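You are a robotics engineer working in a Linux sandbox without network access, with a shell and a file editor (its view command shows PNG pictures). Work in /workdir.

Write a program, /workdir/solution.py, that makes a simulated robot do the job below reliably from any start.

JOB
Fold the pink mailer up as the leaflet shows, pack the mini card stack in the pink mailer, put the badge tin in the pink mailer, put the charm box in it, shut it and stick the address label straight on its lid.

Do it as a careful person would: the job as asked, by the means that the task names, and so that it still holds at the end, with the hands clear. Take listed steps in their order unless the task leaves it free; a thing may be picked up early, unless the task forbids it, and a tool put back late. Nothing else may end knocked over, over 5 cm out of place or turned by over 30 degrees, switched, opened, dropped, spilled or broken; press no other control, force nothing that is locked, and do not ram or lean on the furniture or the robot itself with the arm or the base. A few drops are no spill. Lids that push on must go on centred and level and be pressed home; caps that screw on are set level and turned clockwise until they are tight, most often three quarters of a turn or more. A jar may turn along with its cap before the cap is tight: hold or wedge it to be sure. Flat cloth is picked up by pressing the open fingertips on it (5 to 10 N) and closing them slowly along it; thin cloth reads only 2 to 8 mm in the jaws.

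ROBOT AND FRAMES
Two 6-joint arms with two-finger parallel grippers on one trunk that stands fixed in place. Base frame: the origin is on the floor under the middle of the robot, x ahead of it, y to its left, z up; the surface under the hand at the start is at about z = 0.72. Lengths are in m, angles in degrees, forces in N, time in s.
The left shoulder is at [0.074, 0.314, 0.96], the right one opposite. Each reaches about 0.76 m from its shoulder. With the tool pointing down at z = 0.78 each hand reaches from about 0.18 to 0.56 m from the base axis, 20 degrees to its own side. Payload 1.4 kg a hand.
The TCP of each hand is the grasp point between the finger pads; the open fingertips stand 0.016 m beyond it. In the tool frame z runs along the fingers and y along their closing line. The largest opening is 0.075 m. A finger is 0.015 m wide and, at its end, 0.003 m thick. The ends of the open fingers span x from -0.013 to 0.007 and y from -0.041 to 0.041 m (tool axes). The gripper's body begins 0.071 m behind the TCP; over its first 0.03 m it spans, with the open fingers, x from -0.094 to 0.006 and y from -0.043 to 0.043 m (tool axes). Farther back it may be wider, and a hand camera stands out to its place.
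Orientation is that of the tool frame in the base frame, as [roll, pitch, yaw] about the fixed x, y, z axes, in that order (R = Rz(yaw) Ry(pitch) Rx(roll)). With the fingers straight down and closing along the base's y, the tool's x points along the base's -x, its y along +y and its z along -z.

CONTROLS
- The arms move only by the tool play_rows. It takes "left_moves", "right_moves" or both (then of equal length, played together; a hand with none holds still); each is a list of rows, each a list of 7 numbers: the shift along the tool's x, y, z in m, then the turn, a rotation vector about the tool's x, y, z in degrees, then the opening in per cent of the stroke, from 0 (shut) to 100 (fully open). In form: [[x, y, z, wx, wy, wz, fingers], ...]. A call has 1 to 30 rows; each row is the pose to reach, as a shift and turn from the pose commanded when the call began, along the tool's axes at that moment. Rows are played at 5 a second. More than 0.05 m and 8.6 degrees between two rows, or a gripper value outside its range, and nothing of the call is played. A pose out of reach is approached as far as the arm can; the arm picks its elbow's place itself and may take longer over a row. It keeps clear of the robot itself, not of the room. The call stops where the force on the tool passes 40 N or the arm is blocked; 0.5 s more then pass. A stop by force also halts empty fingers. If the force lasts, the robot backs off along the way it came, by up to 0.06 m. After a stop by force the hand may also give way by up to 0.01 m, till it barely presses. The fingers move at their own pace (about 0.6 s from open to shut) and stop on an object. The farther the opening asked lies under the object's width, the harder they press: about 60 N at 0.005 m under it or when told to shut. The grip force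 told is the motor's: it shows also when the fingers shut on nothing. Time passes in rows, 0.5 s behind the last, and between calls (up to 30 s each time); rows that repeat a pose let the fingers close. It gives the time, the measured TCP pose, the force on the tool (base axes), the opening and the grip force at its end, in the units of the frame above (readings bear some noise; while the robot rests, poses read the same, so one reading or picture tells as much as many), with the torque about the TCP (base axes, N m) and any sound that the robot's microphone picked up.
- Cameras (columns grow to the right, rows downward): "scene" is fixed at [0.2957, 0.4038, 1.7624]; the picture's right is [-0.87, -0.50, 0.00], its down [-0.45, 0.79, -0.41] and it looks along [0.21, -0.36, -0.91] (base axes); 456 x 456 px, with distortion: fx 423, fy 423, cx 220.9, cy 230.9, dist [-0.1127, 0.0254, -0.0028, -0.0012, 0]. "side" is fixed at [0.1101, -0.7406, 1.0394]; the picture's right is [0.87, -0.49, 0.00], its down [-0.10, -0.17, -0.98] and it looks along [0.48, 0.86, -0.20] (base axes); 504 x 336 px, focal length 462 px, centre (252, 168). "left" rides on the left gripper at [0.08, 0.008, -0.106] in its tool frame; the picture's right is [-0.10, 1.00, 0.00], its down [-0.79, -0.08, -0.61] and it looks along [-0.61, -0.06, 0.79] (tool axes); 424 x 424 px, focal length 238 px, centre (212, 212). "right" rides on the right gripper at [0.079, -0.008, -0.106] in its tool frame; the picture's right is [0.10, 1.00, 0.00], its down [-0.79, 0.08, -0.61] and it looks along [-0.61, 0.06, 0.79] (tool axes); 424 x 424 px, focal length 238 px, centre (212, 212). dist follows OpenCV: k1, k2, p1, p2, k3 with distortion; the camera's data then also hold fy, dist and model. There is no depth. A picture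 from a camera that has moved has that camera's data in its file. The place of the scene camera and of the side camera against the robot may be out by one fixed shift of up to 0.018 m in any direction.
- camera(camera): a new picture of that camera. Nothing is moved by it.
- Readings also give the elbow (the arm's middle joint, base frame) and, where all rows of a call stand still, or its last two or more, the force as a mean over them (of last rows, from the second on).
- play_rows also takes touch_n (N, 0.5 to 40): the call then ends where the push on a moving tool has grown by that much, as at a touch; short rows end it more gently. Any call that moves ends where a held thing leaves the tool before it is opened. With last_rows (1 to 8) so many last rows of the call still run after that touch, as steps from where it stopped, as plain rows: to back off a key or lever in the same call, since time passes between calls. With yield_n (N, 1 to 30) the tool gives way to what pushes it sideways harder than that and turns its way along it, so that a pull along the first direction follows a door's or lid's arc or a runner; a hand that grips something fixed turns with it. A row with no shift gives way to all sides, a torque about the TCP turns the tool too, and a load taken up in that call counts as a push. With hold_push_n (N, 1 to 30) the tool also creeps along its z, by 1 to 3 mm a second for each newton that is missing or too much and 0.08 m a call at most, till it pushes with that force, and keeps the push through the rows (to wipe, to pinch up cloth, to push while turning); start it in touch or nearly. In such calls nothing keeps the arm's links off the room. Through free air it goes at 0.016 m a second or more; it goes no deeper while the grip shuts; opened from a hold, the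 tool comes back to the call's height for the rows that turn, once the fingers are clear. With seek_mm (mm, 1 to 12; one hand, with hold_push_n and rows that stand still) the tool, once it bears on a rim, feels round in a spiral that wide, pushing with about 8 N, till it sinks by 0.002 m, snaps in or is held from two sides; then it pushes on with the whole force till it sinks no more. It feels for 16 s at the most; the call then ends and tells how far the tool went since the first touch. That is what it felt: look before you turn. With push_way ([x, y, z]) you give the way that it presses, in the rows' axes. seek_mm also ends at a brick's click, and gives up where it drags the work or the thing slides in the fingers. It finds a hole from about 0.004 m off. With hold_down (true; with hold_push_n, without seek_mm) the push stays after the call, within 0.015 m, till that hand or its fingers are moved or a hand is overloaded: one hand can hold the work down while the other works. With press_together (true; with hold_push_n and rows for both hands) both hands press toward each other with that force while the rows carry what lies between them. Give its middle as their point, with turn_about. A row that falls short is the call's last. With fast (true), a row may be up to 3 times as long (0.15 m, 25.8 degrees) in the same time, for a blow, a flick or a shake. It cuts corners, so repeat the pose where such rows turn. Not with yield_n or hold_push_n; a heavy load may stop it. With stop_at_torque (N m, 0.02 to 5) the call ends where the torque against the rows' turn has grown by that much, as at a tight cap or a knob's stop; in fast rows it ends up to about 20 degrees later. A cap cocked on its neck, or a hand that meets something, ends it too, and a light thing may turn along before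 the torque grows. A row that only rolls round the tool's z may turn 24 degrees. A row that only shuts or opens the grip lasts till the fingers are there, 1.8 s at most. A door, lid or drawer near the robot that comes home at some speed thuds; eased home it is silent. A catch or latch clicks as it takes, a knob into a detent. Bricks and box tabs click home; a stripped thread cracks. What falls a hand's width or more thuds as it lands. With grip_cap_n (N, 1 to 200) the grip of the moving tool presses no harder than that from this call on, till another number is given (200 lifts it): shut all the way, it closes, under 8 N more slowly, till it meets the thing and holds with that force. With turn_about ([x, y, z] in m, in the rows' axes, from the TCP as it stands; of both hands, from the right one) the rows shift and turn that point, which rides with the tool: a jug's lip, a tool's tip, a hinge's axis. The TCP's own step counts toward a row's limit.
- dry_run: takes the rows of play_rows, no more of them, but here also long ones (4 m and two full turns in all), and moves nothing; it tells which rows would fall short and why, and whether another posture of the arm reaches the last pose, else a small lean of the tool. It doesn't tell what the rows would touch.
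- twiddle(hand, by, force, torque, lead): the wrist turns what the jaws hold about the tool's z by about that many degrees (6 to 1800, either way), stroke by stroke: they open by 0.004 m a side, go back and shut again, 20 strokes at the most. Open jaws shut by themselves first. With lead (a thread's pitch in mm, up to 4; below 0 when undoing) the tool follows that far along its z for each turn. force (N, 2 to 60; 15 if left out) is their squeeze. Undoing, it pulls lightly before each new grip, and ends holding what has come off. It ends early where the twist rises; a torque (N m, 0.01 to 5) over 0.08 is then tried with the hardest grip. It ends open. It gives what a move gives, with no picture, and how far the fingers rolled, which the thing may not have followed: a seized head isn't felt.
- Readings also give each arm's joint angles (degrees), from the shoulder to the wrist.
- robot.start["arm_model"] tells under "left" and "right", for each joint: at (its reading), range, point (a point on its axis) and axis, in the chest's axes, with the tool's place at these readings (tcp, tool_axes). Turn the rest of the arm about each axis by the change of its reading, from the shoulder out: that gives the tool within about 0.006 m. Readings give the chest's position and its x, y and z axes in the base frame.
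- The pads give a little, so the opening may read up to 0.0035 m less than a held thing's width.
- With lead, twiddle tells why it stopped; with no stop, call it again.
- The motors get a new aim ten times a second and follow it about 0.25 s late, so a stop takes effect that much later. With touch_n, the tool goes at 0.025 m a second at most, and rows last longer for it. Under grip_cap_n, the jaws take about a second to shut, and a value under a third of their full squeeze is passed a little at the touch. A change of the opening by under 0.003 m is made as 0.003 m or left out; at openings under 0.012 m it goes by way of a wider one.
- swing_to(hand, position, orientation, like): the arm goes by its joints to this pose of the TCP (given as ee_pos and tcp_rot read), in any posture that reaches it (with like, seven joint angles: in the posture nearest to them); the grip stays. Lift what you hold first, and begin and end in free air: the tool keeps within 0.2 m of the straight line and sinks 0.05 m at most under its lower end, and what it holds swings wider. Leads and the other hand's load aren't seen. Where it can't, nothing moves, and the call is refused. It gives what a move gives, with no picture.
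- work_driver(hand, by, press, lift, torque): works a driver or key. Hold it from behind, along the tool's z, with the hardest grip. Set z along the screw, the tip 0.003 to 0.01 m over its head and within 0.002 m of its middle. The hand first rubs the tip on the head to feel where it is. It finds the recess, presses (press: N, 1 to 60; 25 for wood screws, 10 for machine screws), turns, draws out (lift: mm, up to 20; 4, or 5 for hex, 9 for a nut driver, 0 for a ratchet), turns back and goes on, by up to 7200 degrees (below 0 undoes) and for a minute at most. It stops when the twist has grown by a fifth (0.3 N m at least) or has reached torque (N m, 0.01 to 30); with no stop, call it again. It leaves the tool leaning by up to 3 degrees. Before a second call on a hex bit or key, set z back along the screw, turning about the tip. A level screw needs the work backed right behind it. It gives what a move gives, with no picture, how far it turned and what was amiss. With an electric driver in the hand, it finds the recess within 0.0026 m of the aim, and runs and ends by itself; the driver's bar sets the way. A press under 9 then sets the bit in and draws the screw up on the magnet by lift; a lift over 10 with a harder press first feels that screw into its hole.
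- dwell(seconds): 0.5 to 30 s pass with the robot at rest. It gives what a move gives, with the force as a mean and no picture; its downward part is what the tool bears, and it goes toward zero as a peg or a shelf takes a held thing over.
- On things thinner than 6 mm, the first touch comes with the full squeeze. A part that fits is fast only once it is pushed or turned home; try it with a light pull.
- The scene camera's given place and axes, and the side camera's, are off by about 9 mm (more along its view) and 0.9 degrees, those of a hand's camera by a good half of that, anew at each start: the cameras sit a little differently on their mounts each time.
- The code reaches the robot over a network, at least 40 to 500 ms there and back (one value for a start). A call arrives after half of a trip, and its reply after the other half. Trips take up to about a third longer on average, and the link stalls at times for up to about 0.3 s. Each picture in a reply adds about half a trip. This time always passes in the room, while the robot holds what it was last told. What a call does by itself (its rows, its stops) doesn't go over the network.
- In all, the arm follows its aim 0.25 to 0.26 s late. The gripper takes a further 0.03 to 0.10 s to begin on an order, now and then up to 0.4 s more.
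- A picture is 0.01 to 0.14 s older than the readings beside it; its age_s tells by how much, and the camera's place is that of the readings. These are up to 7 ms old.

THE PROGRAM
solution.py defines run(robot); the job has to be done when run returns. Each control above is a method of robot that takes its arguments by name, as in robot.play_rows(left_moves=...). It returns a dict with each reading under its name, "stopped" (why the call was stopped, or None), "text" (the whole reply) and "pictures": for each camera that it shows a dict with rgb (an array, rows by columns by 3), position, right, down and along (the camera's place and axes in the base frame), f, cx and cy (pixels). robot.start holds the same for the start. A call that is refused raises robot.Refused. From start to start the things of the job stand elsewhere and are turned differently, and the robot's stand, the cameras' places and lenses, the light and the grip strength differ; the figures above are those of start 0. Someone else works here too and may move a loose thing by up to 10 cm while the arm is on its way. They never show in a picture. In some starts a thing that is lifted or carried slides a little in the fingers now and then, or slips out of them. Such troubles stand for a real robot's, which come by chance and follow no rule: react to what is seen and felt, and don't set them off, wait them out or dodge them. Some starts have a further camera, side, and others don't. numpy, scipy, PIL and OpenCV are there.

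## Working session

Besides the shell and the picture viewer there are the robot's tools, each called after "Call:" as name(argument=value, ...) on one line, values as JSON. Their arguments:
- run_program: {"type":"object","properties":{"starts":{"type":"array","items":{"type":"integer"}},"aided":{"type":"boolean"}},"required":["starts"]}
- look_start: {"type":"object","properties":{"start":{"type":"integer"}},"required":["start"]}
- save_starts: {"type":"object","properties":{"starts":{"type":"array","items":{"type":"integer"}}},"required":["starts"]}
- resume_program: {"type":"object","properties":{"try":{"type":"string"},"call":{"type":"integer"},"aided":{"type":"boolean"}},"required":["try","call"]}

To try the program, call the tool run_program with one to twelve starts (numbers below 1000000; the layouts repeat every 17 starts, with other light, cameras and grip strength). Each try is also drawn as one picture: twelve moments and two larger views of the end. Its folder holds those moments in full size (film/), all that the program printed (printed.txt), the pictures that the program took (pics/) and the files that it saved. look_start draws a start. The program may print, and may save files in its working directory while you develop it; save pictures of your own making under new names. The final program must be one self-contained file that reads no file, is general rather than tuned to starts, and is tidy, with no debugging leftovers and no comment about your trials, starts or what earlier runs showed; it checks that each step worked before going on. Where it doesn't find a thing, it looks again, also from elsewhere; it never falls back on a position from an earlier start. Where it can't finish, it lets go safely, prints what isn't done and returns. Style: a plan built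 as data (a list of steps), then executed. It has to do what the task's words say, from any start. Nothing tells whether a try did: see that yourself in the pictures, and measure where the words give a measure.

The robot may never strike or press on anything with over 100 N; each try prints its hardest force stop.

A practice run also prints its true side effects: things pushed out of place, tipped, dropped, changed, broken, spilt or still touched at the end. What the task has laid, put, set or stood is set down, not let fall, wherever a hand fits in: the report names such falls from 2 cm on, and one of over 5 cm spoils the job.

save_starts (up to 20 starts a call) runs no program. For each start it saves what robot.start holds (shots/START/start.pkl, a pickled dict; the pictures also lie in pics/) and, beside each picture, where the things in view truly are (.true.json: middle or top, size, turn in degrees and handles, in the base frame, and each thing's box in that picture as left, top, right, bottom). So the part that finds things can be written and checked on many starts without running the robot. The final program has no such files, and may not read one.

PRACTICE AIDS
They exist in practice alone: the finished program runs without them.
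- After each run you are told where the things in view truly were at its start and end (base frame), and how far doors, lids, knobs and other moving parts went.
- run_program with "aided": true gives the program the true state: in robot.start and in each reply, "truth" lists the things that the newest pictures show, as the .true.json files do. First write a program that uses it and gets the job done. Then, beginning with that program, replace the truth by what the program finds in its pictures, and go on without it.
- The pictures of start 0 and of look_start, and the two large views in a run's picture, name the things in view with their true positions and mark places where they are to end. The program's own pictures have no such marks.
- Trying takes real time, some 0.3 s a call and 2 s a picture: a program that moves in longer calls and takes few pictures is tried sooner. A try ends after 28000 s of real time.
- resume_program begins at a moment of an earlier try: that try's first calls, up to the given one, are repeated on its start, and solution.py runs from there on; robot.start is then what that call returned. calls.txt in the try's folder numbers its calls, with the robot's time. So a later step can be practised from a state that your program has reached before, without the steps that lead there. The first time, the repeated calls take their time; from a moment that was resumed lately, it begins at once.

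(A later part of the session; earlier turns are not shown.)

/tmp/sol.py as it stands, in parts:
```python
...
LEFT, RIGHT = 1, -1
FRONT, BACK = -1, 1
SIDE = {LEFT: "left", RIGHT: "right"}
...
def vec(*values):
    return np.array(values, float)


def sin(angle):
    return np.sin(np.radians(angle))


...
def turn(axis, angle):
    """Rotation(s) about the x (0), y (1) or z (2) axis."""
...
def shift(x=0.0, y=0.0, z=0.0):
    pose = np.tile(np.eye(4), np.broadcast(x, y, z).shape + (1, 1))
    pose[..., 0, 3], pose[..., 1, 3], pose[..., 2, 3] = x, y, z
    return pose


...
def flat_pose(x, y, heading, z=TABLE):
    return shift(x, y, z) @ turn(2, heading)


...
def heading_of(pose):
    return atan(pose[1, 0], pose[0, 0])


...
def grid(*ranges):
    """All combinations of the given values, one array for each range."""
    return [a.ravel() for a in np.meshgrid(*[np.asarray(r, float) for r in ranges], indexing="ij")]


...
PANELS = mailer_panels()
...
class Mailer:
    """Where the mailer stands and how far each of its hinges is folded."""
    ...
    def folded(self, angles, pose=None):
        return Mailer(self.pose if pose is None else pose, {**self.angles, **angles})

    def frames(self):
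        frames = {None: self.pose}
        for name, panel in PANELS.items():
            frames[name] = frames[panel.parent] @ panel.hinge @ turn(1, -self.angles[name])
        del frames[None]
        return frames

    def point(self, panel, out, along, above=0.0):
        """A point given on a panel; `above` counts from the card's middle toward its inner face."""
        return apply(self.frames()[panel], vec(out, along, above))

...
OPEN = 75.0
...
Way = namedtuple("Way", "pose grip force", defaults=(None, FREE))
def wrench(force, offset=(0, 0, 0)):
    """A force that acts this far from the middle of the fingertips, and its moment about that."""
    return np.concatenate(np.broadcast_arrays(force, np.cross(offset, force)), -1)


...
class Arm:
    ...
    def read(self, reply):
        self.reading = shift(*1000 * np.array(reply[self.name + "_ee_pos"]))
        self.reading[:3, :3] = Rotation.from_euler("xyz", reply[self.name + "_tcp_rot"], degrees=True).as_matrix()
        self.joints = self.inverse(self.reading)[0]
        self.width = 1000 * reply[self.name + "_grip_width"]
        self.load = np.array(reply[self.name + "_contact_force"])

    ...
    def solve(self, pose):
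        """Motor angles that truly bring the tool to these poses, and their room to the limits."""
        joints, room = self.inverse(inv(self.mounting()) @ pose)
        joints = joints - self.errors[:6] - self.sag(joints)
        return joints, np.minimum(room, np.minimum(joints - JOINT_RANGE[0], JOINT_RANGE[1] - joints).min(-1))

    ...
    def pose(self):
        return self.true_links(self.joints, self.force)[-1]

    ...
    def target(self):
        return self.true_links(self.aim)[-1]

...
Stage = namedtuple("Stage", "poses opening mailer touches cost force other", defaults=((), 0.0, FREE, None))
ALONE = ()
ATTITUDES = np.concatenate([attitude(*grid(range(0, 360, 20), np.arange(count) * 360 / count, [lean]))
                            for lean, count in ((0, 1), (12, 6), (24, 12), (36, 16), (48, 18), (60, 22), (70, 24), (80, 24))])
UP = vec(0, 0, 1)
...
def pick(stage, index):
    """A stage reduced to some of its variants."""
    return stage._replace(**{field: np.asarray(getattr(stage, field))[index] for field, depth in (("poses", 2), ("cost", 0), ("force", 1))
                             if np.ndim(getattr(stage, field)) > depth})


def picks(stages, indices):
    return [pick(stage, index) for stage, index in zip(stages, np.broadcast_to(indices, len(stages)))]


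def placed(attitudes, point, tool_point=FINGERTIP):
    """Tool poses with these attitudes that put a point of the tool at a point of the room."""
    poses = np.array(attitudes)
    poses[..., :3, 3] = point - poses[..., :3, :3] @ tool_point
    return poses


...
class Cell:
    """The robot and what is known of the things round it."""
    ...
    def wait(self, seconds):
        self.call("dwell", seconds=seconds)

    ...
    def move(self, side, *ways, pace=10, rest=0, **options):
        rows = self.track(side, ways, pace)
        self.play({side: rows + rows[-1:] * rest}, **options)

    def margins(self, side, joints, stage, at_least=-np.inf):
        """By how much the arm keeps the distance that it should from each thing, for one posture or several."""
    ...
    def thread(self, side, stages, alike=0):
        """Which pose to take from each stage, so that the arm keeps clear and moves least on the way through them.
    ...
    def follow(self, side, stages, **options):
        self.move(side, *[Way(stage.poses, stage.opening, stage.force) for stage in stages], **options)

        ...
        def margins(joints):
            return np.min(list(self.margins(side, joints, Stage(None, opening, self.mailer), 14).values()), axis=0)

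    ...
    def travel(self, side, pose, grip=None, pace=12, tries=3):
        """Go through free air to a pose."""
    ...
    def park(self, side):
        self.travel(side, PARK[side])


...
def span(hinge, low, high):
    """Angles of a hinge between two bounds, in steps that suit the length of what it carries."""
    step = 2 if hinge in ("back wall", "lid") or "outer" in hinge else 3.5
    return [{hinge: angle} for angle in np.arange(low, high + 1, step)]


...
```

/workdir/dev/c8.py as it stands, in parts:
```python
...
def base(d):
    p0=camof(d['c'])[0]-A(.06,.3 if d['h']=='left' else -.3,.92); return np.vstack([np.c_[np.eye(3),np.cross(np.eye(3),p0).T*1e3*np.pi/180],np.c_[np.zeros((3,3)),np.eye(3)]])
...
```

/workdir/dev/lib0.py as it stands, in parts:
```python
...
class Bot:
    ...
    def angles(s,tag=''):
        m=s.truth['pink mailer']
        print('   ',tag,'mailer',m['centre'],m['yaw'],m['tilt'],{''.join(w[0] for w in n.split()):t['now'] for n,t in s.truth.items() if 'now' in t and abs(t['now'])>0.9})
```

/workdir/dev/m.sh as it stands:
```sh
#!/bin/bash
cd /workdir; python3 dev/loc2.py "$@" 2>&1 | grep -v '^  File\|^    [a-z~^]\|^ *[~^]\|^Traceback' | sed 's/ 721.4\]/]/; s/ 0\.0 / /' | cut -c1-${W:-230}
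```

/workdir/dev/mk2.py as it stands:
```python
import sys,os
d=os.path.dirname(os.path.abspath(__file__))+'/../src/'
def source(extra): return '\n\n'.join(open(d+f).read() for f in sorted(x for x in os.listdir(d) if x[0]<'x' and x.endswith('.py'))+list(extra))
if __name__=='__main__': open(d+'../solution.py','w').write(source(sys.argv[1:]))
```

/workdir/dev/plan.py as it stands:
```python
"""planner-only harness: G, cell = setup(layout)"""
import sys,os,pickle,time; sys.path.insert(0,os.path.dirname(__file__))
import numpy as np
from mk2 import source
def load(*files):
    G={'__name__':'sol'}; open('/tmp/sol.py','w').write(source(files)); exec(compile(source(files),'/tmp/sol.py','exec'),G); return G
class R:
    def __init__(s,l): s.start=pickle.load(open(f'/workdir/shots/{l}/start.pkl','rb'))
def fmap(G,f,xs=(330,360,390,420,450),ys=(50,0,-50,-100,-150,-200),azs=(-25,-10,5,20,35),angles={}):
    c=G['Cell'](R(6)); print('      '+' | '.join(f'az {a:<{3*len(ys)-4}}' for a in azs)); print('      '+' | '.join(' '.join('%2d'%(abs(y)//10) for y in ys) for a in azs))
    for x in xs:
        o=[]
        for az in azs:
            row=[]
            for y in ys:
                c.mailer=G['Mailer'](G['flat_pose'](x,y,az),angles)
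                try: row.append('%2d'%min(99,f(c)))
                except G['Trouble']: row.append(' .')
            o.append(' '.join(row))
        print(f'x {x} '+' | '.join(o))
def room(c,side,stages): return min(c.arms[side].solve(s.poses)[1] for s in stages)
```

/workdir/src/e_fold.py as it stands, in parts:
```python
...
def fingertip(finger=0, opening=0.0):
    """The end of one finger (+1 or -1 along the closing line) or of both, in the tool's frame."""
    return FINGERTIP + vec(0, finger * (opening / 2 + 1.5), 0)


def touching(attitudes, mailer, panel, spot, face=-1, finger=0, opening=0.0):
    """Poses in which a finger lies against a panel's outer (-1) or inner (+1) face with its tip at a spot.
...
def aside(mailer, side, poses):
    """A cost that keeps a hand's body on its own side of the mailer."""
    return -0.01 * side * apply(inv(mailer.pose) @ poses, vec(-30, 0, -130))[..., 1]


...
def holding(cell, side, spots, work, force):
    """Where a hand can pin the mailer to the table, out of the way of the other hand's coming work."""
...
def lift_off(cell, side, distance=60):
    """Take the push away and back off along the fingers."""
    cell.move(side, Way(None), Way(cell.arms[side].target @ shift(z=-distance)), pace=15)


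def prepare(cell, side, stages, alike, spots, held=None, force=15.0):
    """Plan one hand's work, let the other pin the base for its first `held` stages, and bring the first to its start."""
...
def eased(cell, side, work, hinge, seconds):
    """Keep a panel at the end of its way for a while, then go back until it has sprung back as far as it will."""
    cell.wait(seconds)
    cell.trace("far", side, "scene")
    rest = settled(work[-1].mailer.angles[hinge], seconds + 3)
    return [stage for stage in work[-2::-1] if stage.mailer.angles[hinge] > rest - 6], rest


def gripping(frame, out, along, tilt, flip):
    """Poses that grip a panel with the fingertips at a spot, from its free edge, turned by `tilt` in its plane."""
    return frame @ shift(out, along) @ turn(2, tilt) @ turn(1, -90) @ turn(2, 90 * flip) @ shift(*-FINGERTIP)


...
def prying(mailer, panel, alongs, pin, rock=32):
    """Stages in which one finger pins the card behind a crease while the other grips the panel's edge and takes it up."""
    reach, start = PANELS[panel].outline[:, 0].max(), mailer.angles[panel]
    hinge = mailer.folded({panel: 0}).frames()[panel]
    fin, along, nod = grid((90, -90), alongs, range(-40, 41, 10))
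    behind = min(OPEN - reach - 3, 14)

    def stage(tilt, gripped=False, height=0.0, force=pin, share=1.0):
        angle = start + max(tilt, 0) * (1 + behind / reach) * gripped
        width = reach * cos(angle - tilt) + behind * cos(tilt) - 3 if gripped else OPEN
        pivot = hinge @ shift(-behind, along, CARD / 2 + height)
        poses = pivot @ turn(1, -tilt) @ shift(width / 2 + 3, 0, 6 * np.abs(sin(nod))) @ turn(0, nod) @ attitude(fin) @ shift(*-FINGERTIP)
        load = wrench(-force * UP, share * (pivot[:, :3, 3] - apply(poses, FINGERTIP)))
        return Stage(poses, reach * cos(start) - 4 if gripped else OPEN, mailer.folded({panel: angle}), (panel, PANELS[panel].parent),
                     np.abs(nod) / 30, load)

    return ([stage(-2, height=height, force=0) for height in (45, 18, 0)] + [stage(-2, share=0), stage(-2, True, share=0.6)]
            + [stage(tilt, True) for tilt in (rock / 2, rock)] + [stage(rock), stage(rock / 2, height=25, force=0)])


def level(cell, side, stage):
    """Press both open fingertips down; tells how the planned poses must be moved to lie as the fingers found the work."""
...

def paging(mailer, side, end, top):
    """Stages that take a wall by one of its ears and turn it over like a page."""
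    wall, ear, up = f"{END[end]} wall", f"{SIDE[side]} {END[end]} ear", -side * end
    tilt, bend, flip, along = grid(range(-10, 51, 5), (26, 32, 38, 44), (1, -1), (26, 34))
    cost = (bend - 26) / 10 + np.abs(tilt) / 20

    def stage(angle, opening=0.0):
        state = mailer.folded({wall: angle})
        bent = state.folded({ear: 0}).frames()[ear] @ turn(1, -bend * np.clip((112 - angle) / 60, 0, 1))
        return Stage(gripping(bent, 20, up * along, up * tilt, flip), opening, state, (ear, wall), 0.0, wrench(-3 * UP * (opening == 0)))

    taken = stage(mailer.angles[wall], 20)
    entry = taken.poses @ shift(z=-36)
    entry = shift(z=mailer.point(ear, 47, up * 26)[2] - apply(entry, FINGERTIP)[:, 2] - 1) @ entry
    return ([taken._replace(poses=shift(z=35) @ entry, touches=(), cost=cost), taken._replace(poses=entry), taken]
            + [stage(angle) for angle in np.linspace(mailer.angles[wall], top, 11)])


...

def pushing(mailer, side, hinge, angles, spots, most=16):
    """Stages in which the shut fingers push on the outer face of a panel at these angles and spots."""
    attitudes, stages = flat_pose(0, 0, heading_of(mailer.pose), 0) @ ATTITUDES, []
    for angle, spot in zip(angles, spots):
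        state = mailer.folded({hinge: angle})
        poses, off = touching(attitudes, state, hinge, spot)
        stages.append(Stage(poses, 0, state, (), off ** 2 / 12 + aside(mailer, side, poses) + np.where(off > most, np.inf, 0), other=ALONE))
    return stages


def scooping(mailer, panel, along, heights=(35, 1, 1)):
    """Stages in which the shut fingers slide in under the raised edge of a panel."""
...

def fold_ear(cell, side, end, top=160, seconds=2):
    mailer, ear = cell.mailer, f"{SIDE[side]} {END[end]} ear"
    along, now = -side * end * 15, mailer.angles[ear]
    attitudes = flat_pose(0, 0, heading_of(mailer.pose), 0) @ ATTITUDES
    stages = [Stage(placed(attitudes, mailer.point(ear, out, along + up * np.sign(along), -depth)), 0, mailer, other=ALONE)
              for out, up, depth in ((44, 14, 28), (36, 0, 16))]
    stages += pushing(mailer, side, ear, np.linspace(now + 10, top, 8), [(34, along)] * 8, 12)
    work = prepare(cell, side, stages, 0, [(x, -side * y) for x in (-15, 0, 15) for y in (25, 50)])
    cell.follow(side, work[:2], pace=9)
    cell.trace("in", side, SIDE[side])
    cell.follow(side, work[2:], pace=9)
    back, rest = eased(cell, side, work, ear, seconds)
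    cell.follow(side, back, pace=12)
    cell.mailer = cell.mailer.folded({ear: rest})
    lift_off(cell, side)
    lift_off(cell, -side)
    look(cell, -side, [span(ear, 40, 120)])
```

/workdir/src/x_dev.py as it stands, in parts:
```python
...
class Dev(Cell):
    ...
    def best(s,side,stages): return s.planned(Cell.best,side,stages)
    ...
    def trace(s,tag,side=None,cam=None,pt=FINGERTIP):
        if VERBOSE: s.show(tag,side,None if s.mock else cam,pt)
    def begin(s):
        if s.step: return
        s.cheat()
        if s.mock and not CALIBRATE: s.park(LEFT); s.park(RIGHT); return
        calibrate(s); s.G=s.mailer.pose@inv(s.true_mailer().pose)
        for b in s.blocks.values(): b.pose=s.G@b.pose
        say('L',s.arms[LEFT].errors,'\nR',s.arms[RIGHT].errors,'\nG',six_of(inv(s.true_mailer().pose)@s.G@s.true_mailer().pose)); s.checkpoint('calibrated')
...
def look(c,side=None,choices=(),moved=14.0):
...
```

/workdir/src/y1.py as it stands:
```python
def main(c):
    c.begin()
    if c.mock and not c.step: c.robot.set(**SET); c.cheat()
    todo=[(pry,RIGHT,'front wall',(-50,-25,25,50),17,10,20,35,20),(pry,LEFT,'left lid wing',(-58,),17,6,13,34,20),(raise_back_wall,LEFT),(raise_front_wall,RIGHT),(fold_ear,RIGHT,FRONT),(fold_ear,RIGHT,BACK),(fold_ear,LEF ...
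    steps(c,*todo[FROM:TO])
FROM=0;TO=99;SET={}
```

```bash
cd /workdir && cat > dev/f3.py <<'E'
from plan import *
G=load('x_dev.py'); globals().update({k:v for k,v in G.items() if k!='__name__'})
c=Cell(R(6))
def why(c,side,stages):
    for j,st in enumerate(stages):
        q,room=c.arms[side].solve(st.poses); k=(room>1)
        if not k.any(): print('    ',j,'unreachable',room.max().round(1)); continue
        M=c.margins(side,q[k],pick(st,k)); w=np.min(list(M.values()),0); i=w.argmax(); print('    ',j,'reach',k.sum(),'free',(w>-12).sum(),{n:round(v[i]) for n,v in M.items() if v[i]<0},np.flatnonzero(k)[i],q[k][i].round())
if __name__=='__main__':
  for end in(FRONT,BACK):
    c.mailer=Mailer(flat_pose(380,-60,5),{'left front ear':22,'left back ear':22})
    why(c,LEFT,[s._replace(other=ALONE) for s in paging(c.mailer,LEFT,end,132)])
E
python3 dev/f3.py; rm -f out.txt
```

```text
     0 reach 82 free 27 {} 12 [ 20.  35. 126.   7.  44.  26.]
     1 reach 57 free 28 {} 28 [ 21.  39. 132. -11.  47.  31.]
     2 reach 70 free 26 {} 28 [ 25.  40. 131. -15.  48.  37.]
     3 reach 70 free 26 {} 28 [ 25.  40. 131. -15.  48.  37.]
     4 reach 134 free 38 {} 60 [ 25.  40. 132. -15.  48.  46.]
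     5 reach 182 free 73 {} 78 [  34.   29.  146.  -20.   49. -117.]
     6 reach 178 free 128 {} 75 [  29.   30.  142.  -14.   38. -112.]
     7 reach 174 free 118 {} 155 [ 38.  23. 143. -15.  59. -91.]
     8 reach 152 free 92 {} 191 [ 38.  23. 136.  -3.  61. -82.]
     9 reach 132 free 69 {} 163 [ 32.  26. 140. -17.  50. -61.]
     10 reach 121 free 55 {} 207 [ 32.  30. 123.  10.  52. -61.]
     11 reach 76 free 39 {} 207 [ 29.  36. 115.  17.  47. -51.]
     12 reach 72 free 36 {} 195 [ 26.  44. 103.  31.  42. -48.]
     13 reach 72 free 32 {} 195 [ 23.  57.  84.  53.  36. -53.]
     0 reach 55 free 55 {} 32 [  7.  53. 101.   2.  28.  26.]
     1 reach 54 free 53 {} 44 [13. 53. 96. 13. 46. 25.]
     2 reach 56 free 50 {} 44 [16. 55. 94. 10. 47. 29.]
     3 reach 56 free 50 {} 44 [16. 55. 94. 10. 47. 29.]
     4 reach 71 free 66 {} 77 [16. 54. 91. 15. 48. 19.]
     5 reach 87 free 61 {} 45 [ 19.  43. 119. -26.  58.  26.]
     6 reach 104 free 50 {} 77 [ 21.  40. 121. -24.  59.  17.]
     7 reach 95 free 34 {} 93 [ 23.  37. 127. -33.  63.  11.]
     8 reach 80 free 17 {} 109 [ 22.  38. 131. -42.  57.  -0.]
     9 reach 72 free 5 {'table': -6, 'mailer': -7} 125 [ 21.  39. 133. -45.  52. -14.]
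     10 reach 68 free 0 {'table': -5, 'mailer': -13} 141 [ 22.  38. 134. -44.  50. -30.]
     11 reach 70 free 0 {'table': -30, 'mailer': -12} 97 [ 18.  46. 137. -61.  36. -44.]
     12 reach 112 free 8 {'mailer': -4} 195 [ 21.  43. 139. -46.  65. 115.]
     13 reach 112 free 0 {'table': -15, 'mailer': -24} 113 [ 25.  54. 146. -86.  49. -61.]
```

```bash
cd /workdir && python3 - <<'E'
s=open('src/e_fold.py').read()
a=s.index('def paging(');b=s.index('def pushing(')
s=s[:a]+'''def paging(mailer, side, top):
    """Stages that take the lid by a wing and turn it over like a page; the card may swivel in the fingers."""
    wall, wing = "back wall", f"{SIDE[side]} lid wing"
    tilt, bend, flip = grid(range(-50, 51, 10), range(0, 50, 8), (1, -1))
    start, ajar = mailer.angles[wall], mailer.angles[wing]

    def stage(angle, opening=0.0):
        state = mailer.folded({wall: angle, "lid": 0})
        poses = gripping(state.frames()["lid"] @ PANELS[wing].hinge @ turn(1, -bend), 28, -side * 52, side * tilt, flip)
        return Stage(poses, opening, state, (wing, "lid"), (bend / 25) ** 2 + (tilt / 50) ** 2, other=ALONE)

    taken = stage(start, 24)
    entry = placed(taken.poses, mailer.point(wing, 60, -side * 56) + vec(0, 0, max(20 - ajar, 0) / 3))
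    return ([taken._replace(poses=shift(z=30) @ entry, touches=()), taken._replace(poses=entry), taken]
            + [stage(angle) for angle in np.linspace(start, top, 13)])


def raise_back_wall(cell, side, top=136, seconds=18, most=106):
    wall = "back wall"
    stages = paging(cell.mailer, side, top)
    held = sum(stage.mailer.angles[wall] < most for stage in stages)
    work = prepare(cell, side, stages, 3, [(x, -side * y) for x in (-15, 0) for y in (25, 45)], held, 22)
    cell.follow(side, work[:3], pace=7)
    cell.trace("at", side, SIDE[side])
    cell.move(side, Way(None, 0), rest=1, grip_cap_n=200)
    cell.trace("grip", side, "scene")
    cell.follow(side, work[3:8], pace=14)
    cell.trace("turn", side, "scene")
    cell.follow(side, work[8:held], pace=14)
    cell.trace("turn", side, "scene")
    work[held - 1:] = [stage._replace(force=wrench(-5 * UP)) for stage in work[held - 1:]]
    cell.follow(side, work[held - 1:held])
    cell.mailer = work[held - 1].mailer
    lift_off(cell, -side)
    cell.park(-side)
    cell.trace("free", side, "scene")
    cell.follow(side, work[held:], pace=14)
    cell.trace("turn", side, "scene")
    back, rest = eased(cell, side, work, wall, seconds)
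    cell.follow(side, back, pace=14)
    cell.trace("back", side, "scene")
    cell.move(side, Way(None, 50), Way(cell.arms[side].target @ shift(z=-60)), pace=15)
    cell.mailer = cell.mailer.folded({wall: rest})
    look(cell, None, [span(wall, 50, 110), span("lid", -10, 40)])


'''+s[b:]
open('src/e_fold.py','w').write(s)
E
time dev/m.sh 6 x_dev.py y1.py film=3 "G={'FROM':2,'TO':4,'SET':dict(fw=20,llw=20),'VERBOSE':2}" "pose=(.38,-.02,-5)" mu_table=.9
```

```text
>> raise_back_wall 1
   thread left 0.1s room 8 effort 34 {'table': (-2, 1)} 17/-56/63 6/-64/72 -2/-62/77 -9/-55/77 -22/-59/76 -33/-62/73 -43/-63/69 -58/-68/76 -75/-74/80 -82/-70/74 -88/-63/69 -103/-66/70 -118/-67/70
   best right 1.2s room 17 effort -2 {} -60/22/36
#7 t19 at tip[166.8 101.2  16.5] err[-0.   0.1  0.2] F[ 6.3  1.  -4.1] w24.0 lag [5. 1.] | [380.  -20. ] -5.0 fw=20 llw=21
#8 t20 grip tip[167.  101.2  16.7] err[0.2 0.2 0.4] F[ 4.4  1.2 -3.4] w2.8 lag [5. 0.] | [380.  -20. ] -5.0 fw=20 llw=32
#9 t23 turn tip[120.8  99.6  89.1] err[-1.2 -1.5 -4.8] F[ 4.9 -1.9 -5.4] w2.8 lag [8. 2.] | [380.9 -20.4] -5.5 fw=20 bw=45 l=-2.3 tf=-0.8 llw=33 row=0.6
#10 t26 turn tip[ 22.5 110.3 106.2] err[ 2.5  6.1 -6.5] F[ 5.3  2.  -7.9] w2.1 lag [10.  2.] | [376.4 -17.  723.9] -2.2 1.6 fw=20 bw=94 l=6.2 low=-0.6 llw=15 row=1.9
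#13 t33 free tip[ 14.7 109.2  99. ] err[ -5.2   4.9 -13.6] F[ 3.9  0.4 -0.4] w2.8 lag [9. 2.] | [344.3 -18.8 722.1] -3.3 0.7 fw=20 bw=73 l=26 tf=-0.5 llw=16
#14 t35 turn tip[-26.5 105.8  84.7] err[4.9 0.5 3.1] F[ 4.3  0.5 11.3] w2.8 lag [32.  6.] | [315.  -30.3 723.8] 5.0 1.6 fw=20 bw=62 l=75 low=1.6 llw=-7.4 row=-1.4
#15 t53 far tip[-29.  103.7  84.8] err[ 2.4 -1.6  3.2] F[ 3.1 -0.   8.1] w2.8 lag [31.  6.] | [307.8 -26.4] 0.6 fw=20 bw=65 l=73 llw=-3.8
#16 t56 back tip[ 61.4 103.1 116.5] err[-0.2  0.2 -0.4] F[-0.8  0.7 -3.8] w2.6 lag [7. 0.] | [382.5 -64.2 776.6] 11.2 13.7 fw=20 bw=44 l=34 low=-1.0 llw=11 row=-1.4
#17 t58 done | [388.3 -68.4] 11.2 fw=19 bw=45 l=42 llw=13 rfe=-0.9 rbe=-0.6
>> raise_front_wall -1
   thread right 0.7s room 6 effort 16 {'beam': (-1, 1)} 60/23/36 40/20/48 60/20/48 80/20/48
   best left 1.1s room 49 effort -3 {} -120/-90/24
#22 t73 in tip[-113.3  -50.1    3.8] err[-8.7 -0.1 -1.5] F[-12.9   0.8   9.2] w0.0 lag [8. 0.] | [388.3 -68.4] 11.2 fw=18 bw=46 l=43 llw=13
#23 t76 held tip[-44.2 -53.3  38.8] err[-8.2 -3.3 -5. ] F[-8.9  0.3  7.8] w-0.0 lag [9. 1.] | [388.6 -68.5] 11.4 fw=105 bw=46 l=43 llw=14
#26 t82 far tip[-10.5 -50.2  18.5] err[-0.6 -0.2 -0.5] F[-3.4  0.2  6.8] w-0.0 lag [3. 0.] | [441.7 -47.8] 24.4 fw=52 bw=46 l=44 llw=14
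#28 t86 done | [441.7 -47.8] 24.4 fw=51 bw=46 l=43 llw=14
near {'d': 0.007, 'who': ('right_cap4', 'beam'), 'call': 22} hits []
real	0m15.009s
user	0m15.241s
sys	0m0.353s
```

```bash
cd /workdir && cat > dev/f2.py <<'E'
from plan import *
G=load(); globals().update({k:v for k,v in G.items() if k!='__name__'})
def pg(side,top,xs,ys):
    def f(c):
        a=paging(c.mailer,side,top); w=picks(a,c.thread(side,a,3)); e=c.effort
        holding(c,-side,[(x,-side*y) for x in xs for y in ys],w[3::3],20); return c.effort+10
    return f
def fw(side,top):
    def f(c):
        m=c.mailer.folded({'back wall':80}); c.mailer=m; wall='front wall'; an=np.linspace(34,top,6)
        a=scooping(m, wall, -side * 50) + pushing(m, side, wall, an, [(out, -side * 50) for out in (53, 48) + (45,) * 4])
        w=picks(a,c.thread(side,a)); e=c.effort
        holding(c,-side,[(x,-side*y) for x in (15,30) for y in (40,60)],w[2::2],20); return c.effort+10+e
    return f
K=dict(xs=(330,360,390,420),ys=(0,-60,-120),azs=(-20,-5,10),angles={'front wall':20,'left lid wing':20})
for n,f in [('126',pg(LEFT,126,(-38,-26),(55,))),('fw R',fw(RIGHT,152)),('fw L',fw(LEFT,152))]:
    print(n); fmap(G,f,**K)
E
time python3 dev/f2.py
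```

```text
126
      az -20   | az -5    | az 10   
       0  6 12 |  0  6 12 |  0  6 12
x 330 47  .  . |  .  .  . | 42 27 16
x 360 21 16 62 | 73 43 43 | 15 15  8
x 390  9  9 13 | 18 16 16 |  7  7  7
x 420  9  9  9 |  9 15  7 |  7  7  7
fw R
      az -20   | az -5    | az 10   
       0  6 12 |  0  6 12 |  0  6 12
x 330  .  .  . |  .  .  . |  .  .  .
x 360  .  .  . |  .  .  . |  .  .  .
x 390  .  .  . |  .  .  . | 87 88 57
x 420  .  .  . | 95 96 78 | 68 55 59
fw L
      az -20   | az -5    | az 10   
       0  6 12 |  0  6 12 |  0  6 12
x 330  .  .  . |  .  .  . |  .  .  .
x 360 45 43 41 |  .  .  . |  .  .  .
x 390 54 53 50 | 70 62 68 |  .  .  .
x 420 36 35 34 | 50 50 49 |  .  . 65
real	0m42.353s
user	0m49.602s
sys	0m0.776s
```

```bash
cd /workdir && python3 - <<'E'
s=open('src/e_fold.py').read()
a=s.index('def raise_back_wall(');b=s.index('def fold_ear(')
s=s[:a]+'''def raise_back_wall(cell, side, top=126, seconds=28):
    wall = "back wall"
    work = prepare(cell, side, paging(cell.mailer, side, top), 3, [(x, -side * 55) for x in (-38, -26)], force=22)
    cell.follow(side, work[:3], pace=7)
    cell.trace("at", side, SIDE[side])
    cell.move(side, Way(None, 0), rest=1, grip_cap_n=200)
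    cell.trace("grip", side, "scene")
    cell.follow(side, work[3:9], pace=14)
    cell.trace("turn", side, "scene")
    cell.follow(side, work[9:], pace=14)
    cell.trace("turn", side, "scene")
    back, rest = eased(cell, side, work, wall, seconds)
    cell.follow(side, back, pace=14)
    cell.trace("back", side, "scene")
    cell.move(side, Way(None, 50), Way(cell.arms[side].target @ shift(z=-60)), pace=15)
    cell.mailer = cell.mailer.folded({wall: rest})
    lift_off(cell, -side)
    look(cell, -side, [span(wall, 50, 110), span("lid", -10, 40)])


def pushing(mailer, side, hinge, angles, spots, most=12):
    """Stages in which the shut fingers push on the outer face of a panel at these angles and spots."""
    attitudes, stages = flat_pose(0, 0, heading_of(mailer.pose), 0) @ ATTITUDES, []
    for angle, spot, allowed in zip(angles, spots, np.broadcast_to(most, len(angles))):
        state = mailer.folded({hinge: angle})
        poses, off = touching(attitudes, state, hinge, spot)
        cost = np.where(off > allowed, np.inf, 8 * (off / allowed) ** 2 + aside(mailer, side, poses))
        stages.append(Stage(poses, 0, state, (), cost, other=ALONE))
    return stages


def carrying_over(mailer, side, top):
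    """Stages in which the shut fingers come against the front wall's raised edge and carry the wall over the base."""
    wall = "front wall"
    angles = np.linspace(mailer.angles[wall] + 8, top, 9)
    push = pushing(mailer, side, wall, angles, [(out, -side * 55) for out in np.interp(angles, (25, 80), (54, 44))],
                   np.interp(angles, (30, 100), (26, 12)))
    poses = shift(*-18 * mailer.pose[:3, 0]) @ push[0].poses
    return [Stage(shift(z=height) @ poses, 0, mailer, other=ALONE) for height in (50, 0)] + push


def raise_front_wall(cell, side, top=150, seconds=6):
    wall = "front wall"
    work = prepare(cell, side, carrying_over(cell.mailer, side, top), 2, [(x, -side * y) for x in (15, 30) for y in (40, 60)], force=20)
    cell.follow(side, work[:2], pace=9)
    cell.trace("in", side, SIDE[side])
    cell.follow(side, work[2:6], pace=7)
    cell.trace("up", side, "scene")
    cell.follow(side, work[6:], pace=9)
    back, rest = eased(cell, side, work, wall, seconds)
    cell.follow(side, back, pace=12)
    cell.mailer = cell.mailer.folded({wall: rest})
    lift_off(cell, side)
    lift_off(cell, -side)
    look(cell, -side, [span(wall, 50, 110)])


'''+s[b:]
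s=s.replace("if stage.mailer.angles[hinge] > rest - 6], rest","if stage.mailer.angles[hinge] > rest - 10], rest")
open('src/e_fold.py','w').write(s)
E
cat > dev/f2.py <<'E'
from plan import *
G=load(); globals().update({k:v for k,v in G.items() if k!='__name__'})
def fw(side,top,k):
    def f(c):
        m=c.mailer.folded({'back wall':80}); c.mailer=m
        a=carrying_over(m,side,top); a=a[:3]+a[4::2]
        w=picks(a,c.thread(side,a,2)); e=c.effort
        if k==0: return e+10
        holding(c,-side,[(x,-side*y) for x in (15,30) for y in (40,60)],w[2::2],20); return c.effort+10
    return f
K=dict(xs=(330,360,390,420),ys=(0,-60,-120),azs=(-20,-5,10),angles={'front wall':20,'left lid wing':20})
for n,f in [('fw R',fw(RIGHT,150,0)),('hold',fw(RIGHT,150,1))]:
    print(n); fmap(G,f,**K)
E
time python3 dev/f2.py;  dev/m.sh 6 x_dev.py y1.py film=3 "G={'FROM':2,'TO':4,'SET':dict(fw=20,llw=20),'VERBOSE':2}" "pose=(.38,-.02,-5)" mu_table=.9
```

```text
fw R
      az -20   | az -5    | az 10   
       0  6 12 |  0  6 12 |  0  6 12
x 330  .  .  . |  .  .  . |  .  .  .
x 360  .  .  . |  .  .  . | 20 27 24
x 390 29 29 29 | 16 16 16 | 11 13 16
x 420 16 16 16 | 12 13 13 | 10 11 13
hold
      az -20   | az -5    | az 10   
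       0  6 12 |  0  6 12 |  0  6 12
x 330  .  .  . |  .  .  . |  .  .  .
x 360  .  .  . |  .  .  . | 18 18 18
x 390 99 99 99 |  .  .  . | 20 28 18
x 420  . 99 99 | 18 18 18 | 18 28 18
>> raise_back_wall 1
   thread left 0.1s room 13 effort 32 {} 11/-67/60 -0/-75/69 -7/-71/72 -15/-68/75 -19/-60/74 -31/-64/71 -40/-65/67 -54/-70/74 -62/-68/68 -77/-72/71 -83/-67/65 -97/-69/66 -111/-71/66
   best right 0.6s room 15 effort 13 {'mailer': (-8, 2)} 140/80/48
#7 t20 at tip[166.7 101.   16.6] err[-0.1 -0.   0.2] F[ 7.8  1.4 -3.7] w24.0 lag [4. 1.] | [380.  -20. ] -5.0 fw=20 llw=21
#8 t21 grip tip[167.2 100.9  16.6] err[ 0.4 -0.2  0.3] F[ 5.4  1.4 -3. ] w2.8 lag [4. 0.] | [380.1 -20. ] -5.0 fw=19 bw=0.5 l=-0.8 llw=32 row=0.7
#9 t24 turn tip[108.6  97.7 100.3] err[-1.3 -3.3 -1.8] F[ 6.  -1.8 -4.9] w2.8 lag [5. 1.] | [381.6 -21.4] -6.0 fw=20 bw=56 l=-4.1 llw=32 row=1.6
#10 t27 turn tip[ -4.6 113.8  99.5] err[11.7  8.5  4.7] F[2.4 7.1 5.9] w2.8 lag [21.  4.] | [374.  -16.8 723.4] -1.0 1.3 fw=20 bw=106 l=22 low=-1.1 llw=-0.9 row=1.4
#11 t55 far tip[ -7.9 104.9 104.7] err[ 8.4 -0.4  9.9] F[-0.   2.4  3.1] w2.8 lag [19.  4.] | [365.1 -12.7] 5.6 fw=20 bw=86 l=44 llw=-8.0 row=0.6 rwt=-0.5
#12 t58 back tip[ 72.4 106.  111.8] err[-1.   3.1 -3.5] F[-4.5  1.   1.4] w1.7 lag [4. 1.] | [371.6 -15.8] 2.0 0.1 fw=20 bw=61 l=13 llw=18 row=2.0 rwt=-0.5 riw=-0.5
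#14 t62 done | [372.  -15.9] 1.9 fw=20 bw=59 l=19 llw=13
>> raise_front_wall -1
   thread right 0.8s room 40 effort 64 {'beam': (-9, 1), 'mailer': (-12, 2)} 80/-30/24 80/0/24 80/0/36
   best left 0.6s room 22 effort 10 {'mailer': (-5, 2)} -120/-100/48
#19 t78 in tip[-125.5  -55.1   12.1] err[-0.  -0.1  2.2] F[1.  0.8 5.2] w0.0 lag [7. 1.] | [372.  -15.9] 1.9 fw=20 bw=58 l=19 llw=13
#20 t81 up tip[-75. -55.  41.] err[-6.   0.  -2.4] F[-4.2  1.9 -3. ] w-0.0 lag [10.  2.] | [372.1 -16. ] 1.9 fw=66 bw=58 l=19 llw=13
#22 t90 far tip[-22.1 -55.   32.2] err[-7.9  0.   7.4] F[-13.9  -5.4  13.8] w-0.0 lag [14.  1.] | [372.2 -16. ] 1.9 fw=136 bw=58 l=19 lfe=-10 llw=13 rfe=-10
#25 t96 done | [372.2 -16. ] 1.9 fw=76 bw=58 l=19 llw=13
near {'d': 0.0, 'who': ('right_cap4', 'beam'), 'call': 20} hits [('lf-1_1', 'left_lid_wing'), ('lf1_1', 'left_lid_wing'), ('rcap4', 'beam')]
real	0m41.114s
user	0m47.932s
sys	0m1.665s
```

```bash
cd /workdir && sed -i 's/^FROM=0;TO=99/FROM=0;TO=99/' src/y1.py && python3 dev/mk2.py x_dev.py y1.py
```

```text
(no output)
```

Call:
resume_program(try="038_start6", call=50, aided=true)

```text
start 6: the program ran to its end; ended at 180 s after 53 calls; force stops 0; side effects: none; picture: runs/039_start6/film.png
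truly, at the start (base frame, m): pink mailer middle [0.379, 0.035, 0.721], turned -98.0 degrees; mini card stack middle [0.535, 0.41, 0.734], turned 20.0 degrees; pink mailer inside top [0.383, 0.034, 0.723], turned -98.0 degrees; badge tin middle [0.579, 0.329, 0.734], turned 6.0 degrees; charm box middle [0.576, 0.234, 0.734], turned 11.0 degrees; address label middle [0.458, -0.385, 0.795], turned -66.0 degrees; pink mailer right front ear middle [0.284, -0.061, 0.721], turned to -0.0 degrees (shut 90.0, open 0.0); pink mailer front wall middle [0.297, 0.046, 0.721], turned to 0.0 degrees (shut 90.0, open 0.0); pink mailer right outer wall middle [0.363, -0.084, 0.721], turned to -0.0 degrees (shut 90.0, open 0.0); pink mailer right wall top middle [0.358, -0.118, 0.721], turned to -0.0 degrees (shut 90.0, open 0.0); pink mailer right inner wall middle [0.354, -0.152, 0.721], turned to -0.0 degrees (shut 90.0, open 0.0); pink mailer right back ear middle [0.445, -0.082, 0.721], turned to 0.0 degrees (shut 90.0, open 0.0); pink mailer back wall middle [0.461, 0.024, 0.721], turned to -0.0 degrees (shut 90.0, open 0.0); pink mailer left front ear middle [0.312, 0.152, 0.721], turned to -0.0 degrees (shut 90.0, open 0.0); pink mailer left outer wall middle [0.395, 0.154, 0.721], turned to -0.0 degrees (shut 90.0, open 0.0); pink mailer right lid wing middle [0.528, -0.086, 0.721], turned to 0.0 degrees (shut 90.0, open 0.0)
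truly, at the end (base frame, m): pink mailer middle [0.369, 0.035, 0.722], turned -99.0 degrees; mini card stack middle [0.535, 0.41, 0.734], turned 20.0 degrees; pink mailer inside top [0.373, 0.034, 0.723], turned -99.0 degrees; badge tin middle [0.579, 0.329, 0.734], turned 6.0 degrees; charm box middle [0.576, 0.234, 0.734], turned 11.0 degrees; address label middle [0.458, -0.385, 0.795], turned -66.0 degrees; pink mailer front wall middle [0.289, 0.047, 0.729], turned to 14.4 degrees (shut 90.0, open 0.0); pink mailer right front ear middle [0.273, -0.059, 0.729], turned to 0.0 degrees (shut 90.0, open 0.0); pink mailer right outer wall middle [0.351, -0.084, 0.722], turned to 0.4 degrees (shut 90.0, open 0.0); pink mailer right wall top middle [0.346, -0.118, 0.722], turned to 0.0 degrees (shut 90.0, open 0.0); pink mailer left front ear middle [0.306, 0.153, 0.729], turned to -0.0 degrees (shut 90.0, open 0.0); pink mailer right inner wall middle [0.341, -0.152, 0.722], turned to -0.0 degrees (shut 90.0, open 0.0); pink mailer back wall middle [0.452, 0.022, 0.722], turned to -0.0 degrees (shut 90.0, open 0.0); pink mailer right back ear middle [0.434, -0.084, 0.722], turned to 0.1 degrees (shut 90.0, open 0.0); pink mailer left outer wall middle [0.388, 0.154, 0.722], turned to 0.1 degrees (shut 90.0, open 0.0); pink mailer left wall top middle [0.393, 0.188, 0.722], turned to -0.1 degrees (shut 90.0, open 0.0)
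truly, parts that move: pink mailer right front ear turns from 90 (shut) to 0 (open) degrees: -0 at the start, -0 to -0 on the way, 0 at the end; pink mailer front wall turns from 90 (shut) to 0 (open) degrees: 0 at the start, 0 to 39.2 on the way, 14.4 at the end; pink mailer right outer wall turns from 90 (shut) to 0 (open) degrees: -0 at the start, -0 to 0.5 on the way, 0.4 at the end; pink mailer right wall top turns from 90 (shut) to 0 (open) degrees: -0 at the start, -0 to -0 on the way, 0 at the end; pink mailer right inner wall turns from 90 (shut) to 0 (open) degrees: -0 at the start, -0 to -0 on the way, -0 at the end; pink mailer right back ear turns from 90 (shut) to 0 (open) degrees: 0 at the start, 0 to 0.1 on the way, 0.1 at the end; pink mailer back wall turns from 90 (shut) to 0 (open) degrees: -0 at the start, -0.1 to -0 on the way, -0 at the end; pink mailer left front ear turns from 90 (shut) to 0 (open) degrees: -0 at the start, -0 to -0 on the way, -0 at the end
```

```bash
cd /workdir; ls runs | tail -3; cat runs/039*/out.txt | cut -c1-220
```

```text
038_start15
038_start6
039_start6
resumed /workdir/runs/038_start6/ck_0050.pkl calibrated
>> pry -1 front wall
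   best right 0.1s room 8 effort 0 {} 90/0/2 90/180/18
   look #54 90 0.92 d[ 0.   1.5 -0.2 -0.2 -0.1  0.2] moved[0.  1.5 0.2] ±0.4 
   level [-1.5 -1. ]
   level [-1.8 -1.3]
#59 t123 in 58 tip[-83.5 -54.1  -0.5] err[-0.3 -3.2 -0.6] F[ 1.7  3.2 21.1] w68.3 lag [58.  7.] | [376.  35. 721.] -8.0 0 
#61 t124 up tip[-78.  -53.6  21.3] err[-5.9 -3.5 -1.2] F[ 0.1 -0.8 14.8] w57.7 lag [54.  3.] | [377.  35. 722.] -8.0 0 fw=3.7
   look #66 73 0.90 d[-0.1  2.   0.4 -0.3 -0.  -0.1] moved[-2.1  0.3 -0.3] ±0.5 fw=4±3(4)
   level [-2.6 -2. ]
   level [-2.8 -2.2]
#71 t138 in 58 tip[-83.8 -52.   -0.8] err[-0.7 -1.1  0. ] F[ 0.5  0.3 20.5] w66.9 lag [59.  8.] | [373.  35. 722.] -8.0 0 fw=3.6
#73 t140 up tip[-76.4 -52.8  20.3] err[-4.5 -2.7 -1.1] F[-1.6 -1.9 16.5] w58.8 lag [54.  3.] | [373.  35. 721.] -8.0 0 fw=4.4
   look #78 75 0.89 d[ 0.9  1.9  0.4 -0.2 -0.  -0.5] moved[-3.  -0.7 -0.4] ±0.5 fw=4±3(4)
   level [-2.3 -1.7]
   level [-2.5 -1.9]
#83 t154 in 58 tip[-83.3 -53.3  -0.5] err[-0.1 -2.4  0. ] F[ 0.6  1.3 20.4] w67.1 lag [58.  7.] | [370.  35. 722.] -9.0 0 fw=4.3 row=0.5
#85 t156 up tip[-76.8 -53.5  20.4] err[-4.8 -3.4 -1.3] F[-0.4 -0.8 16.6] w56.8 lag [53.  3.] | [370.  35. 722.] -9.0 0 fw=5.7 row=0.5
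   look #90 68 0.90 d[-0.1  2.   0.5 -0.2 -0.   0.1] moved[-3.9 -0.4 -0.4] ±0.5 fw=5±3(6)
   level [-2.5 -1.9]
   level [-2.7 -2.1]
#95 t170 in 58 tip[-83.6 -53.3  -1. ] err[-0.4 -2.3 -0.3] F[ 1.1  1.5 20.6] w67.1 lag [57.  7.] | [367.  35. 722.] -9.0 0 fw=5.6 row=0.5
#97 t172 up tip[-79.5 -53.4  21.2] err[-7.7 -3.4 -0.2] F[-1.8 -2.  16.7] w58.8 lag [53.  3.] | [369.  35. 721.] -9.0 0 fw=39
   look #102 56 0.87 d[ 0.5  2.   0.6 -0.2 -0.   0.1] moved[-0.5 -0.1 -0.1] ±0.6 fw=14±3(14)
    ~~~~~^^^^^^^^^^^^^^^^^^
  File "solution.py", line 1376, in steps
    say('>>',n); t[0](c,*t[1:]); c.show('done'); c.checkpoint(n)
                 ~~~~^^^^^^^^^^
  File "solution.py", line 1161, in pry
    raise Trouble(f"the {panel} does not come up")
<run_path>.Trouble: the front wall does not come up
```

```bash
cd /workdir && ls runs/039_start6/pics | head -40; sed -n 50,80p runs/039_start6/calls.txt | cut -c1-200
```

```text
073_right.json
073_right.png
081_right.json
081_right.png
087_right.json
087_right.png
096_right.json
096_right.png
101_right.json
101_right.png
109_right.json
109_right.png
115_right.json
115_right.png
123_right.json
123_right.png
129_right.json
129_right.png
50 109.7 s dwell
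51 113.1 s play_rows
52 114.5 s play_rows
53 115.8 s dwell
54 116.2 s camera
55 118.0 s play_rows
56 119.7 s play_rows
57 120.7 s play_rows
58 121.7 s play_rows
59 122.8 s play_rows
60 124.5 s play_rows
61 124.8 s camera
62 126.2 s play_rows
63 127.9 s play_rows
64 129.5 s play_rows
65 130.8 s dwell
66 131.2 s camera
67 133.0 s play_rows
68 134.7 s play_rows
69 135.7 s play_rows
70 136.7 s play_rows
71 138.3 s play_rows
72 140.4 s play_rows
73 140.8 s camera
74 142.2 s play_rows
75 143.8 s play_rows
76 145.5 s play_rows
77 146.9 s dwell
78 147.2 s camera
79 149.1 s play_rows
80 150.7 s play_rows
```

```bash
cd /workdir && python3 - <<'E'
import cv2,numpy as np
ims=[cv2.imread(f'runs/039_start6/pics/{n}_right.png')[170:400,20:404] for n in('073','081','095' if 0 else '096','123')]
ims=[cv2.resize(i,None,fx=1.7,fy=1.7,interpolation=cv2.INTER_CUBIC) for i in ims]
cv2.imwrite('v/a.png',np.vstack([np.hstack(ims[:2]),np.hstack(ims[2:])]))
E
```

```text
(no output)
```

View /workdir/v/a.png

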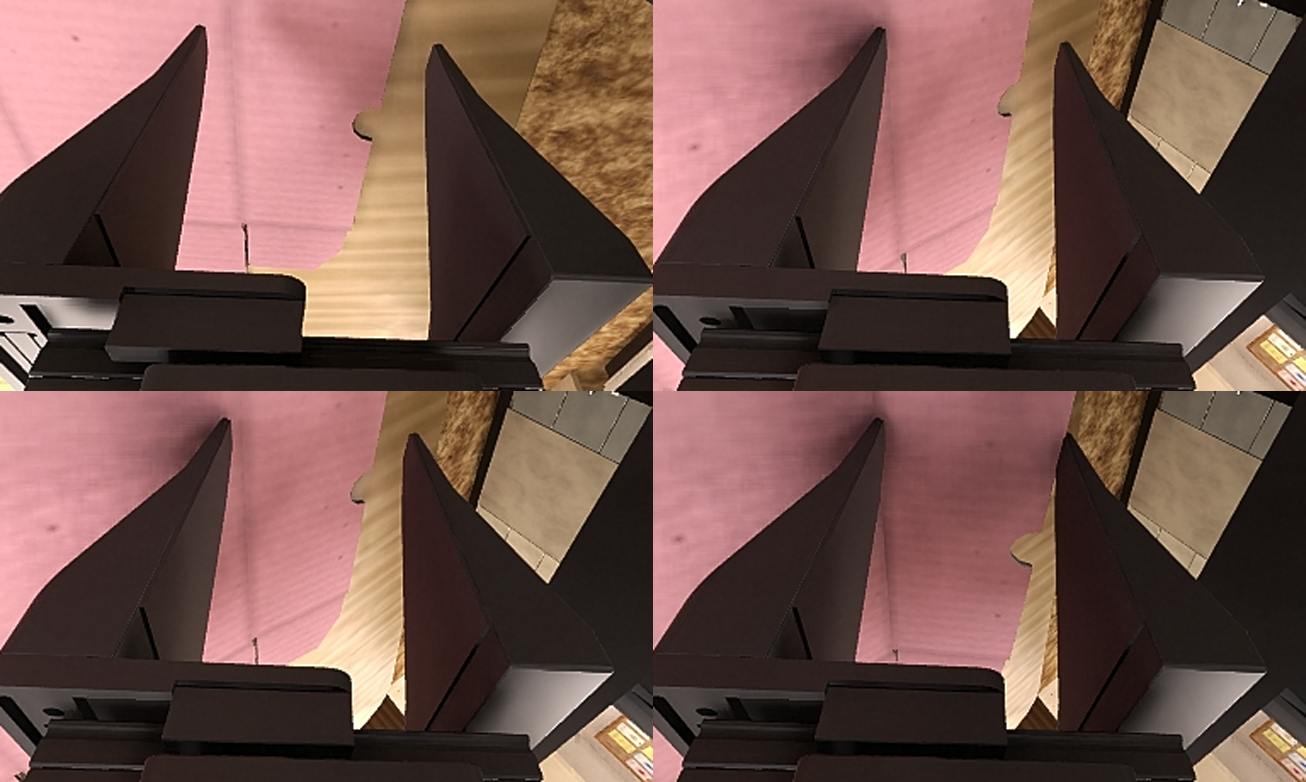

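```bash
cd /workdir
sed -i 's/behind = min(OPEN - reach - 3, 14)/behind = min(OPEN - reach - 1, 16)/' src/e_fold.py
cat > src/y2.py <<'E'
def cycle(c,side,panel,variant,alongs,squeeze,pin,rock,close):
    P=lambda: picks(prying(c.mailer,panel,alongs,pin,rock),variant)
    c.follow(side,P()[1:2],pace=12); look(c,side,[span(panel,0,95)]); work=P()
    c.follow(side,work[2:3],pace=5); k=level(c,side,work[3]); work=[s._replace(poses=k@s.poses) for s in work]
    c.follow(side,work[3:4],pace=5); c.move(side,Way(None,work[4].opening-4,work[4].force),pace=9,grip_cap_n=squeeze); c.trace('in',side,'right')
    c.follow(side,[s._replace(opening=s.opening-4) for s in work[5:7]],pace=9); c.trace('up',side,'right')
    if close:
        top=work[6]; A=fingertip(1 if work[6].poses[2,1]<0 else -1,c.arms[side].width); corner=c.mailer.point(panel,-2,0)
        for w in(45,30,15,3):
            pose=top.poses@shift(y=np.sign(A[1])*((c.arms[side].grip+4+6 if w==45 else 0)*0+(66-w)/2-8))
            c.move(side,Way(pose,w,wrench(-pin*UP*.8)),pace=6,rest=3); c.trace('close %d'%w,side,'right')
        c.wait(5); c.trace('held',side,'scene')
        c.move(side,Way(None,40,wrench(-3*UP)),pace=4,grip_cap_n=200); c.move(side,Way(c.arms[side].target@shift(z=-70))); c.trace('off',side,'scene')
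    else: c.follow(side,work[7:8],pace=3,grip_cap_n=200); c.follow(side,work[8:],pace=12)
def main(c):
    c.begin(); side,panel,alongs=RIGHT,'front wall',(-50,-25,25,50)
    v=c.best(side,prying(c.mailer,panel,alongs,26,36)); c.travel(side,picks(prying(c.mailer,panel,alongs,26,36),v)[0].poses,OPEN)
    for close in(0,0,1): cycle(c,side,panel,v,alongs,15,26,36,close)
E
dev/m.sh 6 x_dev.py y2.py; python3 dev/mk2.py x_dev.py y2.py
```

```text
   best right 0.1s room 16 effort 3 {} 90/79/10 88/150/21
   level [-0.2 -0.1]
   level [-0.2 -0.1]
#9 t15 in tip[-81.  -25.1   2.5] err[-0.5 -0.1 -0. ] F[-0.4  0.6 28.7] w68.5 lag [91. 13.] | [377.9  35.2] -8.0 
#10 t17 up tip[-74.7 -25.   23.4] err[-5.2  0.  -2.2] F[-11.   -5.8  26.9] w57.9 lag [75.  5.] | [381.2  35.4] -7.8 fw=39 lbe=0.5 llw=0.5
   level [-0.2 -0.1]
   level [-0.2 -0.1]
#18 t28 in tip[-80.1 -25.4   2.5] err[ 0.4 -0.4  0. ] F[-1.3  0.6 28.1] w65.3 lag [91. 13.] | [380.3  34.4] -7.7 fw=16
#19 t30 up tip[-73.7 -25.7  22.4] err[-6.  -0.7 -1.9] F[-10.5  -5.1  26.8] w57.1 lag [76.  4.] | [382.3  34.4] -7.6 fw=56
   level [-0.2 -0.1]
   level [-0.2 -0.1]
#27 t40 in tip[-80.  -25.1   2.6] err[ 0.5 -0.1  0.1] F[-0.2  1.5 28.8] w60.6 lag [91. 13.] | [381.   34. ] -7.5 fw=25
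#28 t42 up tip[-73.8 -25.2  21.6] err[-7.9 -0.2 -1.4] F[-10.3  -6.7  26.9] w53.6 lag [77.  4.] | [382.   34.1] -7.5 fw=66
#29 t44 close 45 tip[-73.6 -25.2  21.7] err[-9.7 -0.2  0.2] F[-12.7  -8.2  22.1] w53.4 lag [65.  4.] | [382.   34.1] -7.5 fw=66
#30 t46 close 30 tip[-73.3 -25.4  22. ] err[-15.5  -0.4   4.9] F[-15.7  -8.5  23.8] w53.1 lag [72.  5.] | [382.   34.1] -7.5 fw=67
#31 t47 close 15 tip[-72.9 -25.6  22.4] err[-21.2  -0.6   9.7] F[-17.6 -10.4  25.9] w52.9 lag [79.  6.] | [382.   34.1] -7.5 fw=69
#32 t49 close 3 tip[-72.5 -25.8  22.8] err[-25.6  -0.8  13.6] F[-21.2 -10.8  26.7] w52.6 lag [84.  6.] | [382.   34.1] -7.5 fw=70
#33 t54 held tip[-72.1 -25.8  22.8] err[-25.2  -0.8  13.6] F[-17.4  -8.9  26.9] w52.0 lag [84.  7.] | [382.1  34. ] -7.5 fw=71
sol.Trouble: the right hand cannot reach along its way

near {'d': 0.067, 'who': ('right_f1_1', 'beam'), 'call': 4} hits [('rf1_1', 'front_wall')]
```

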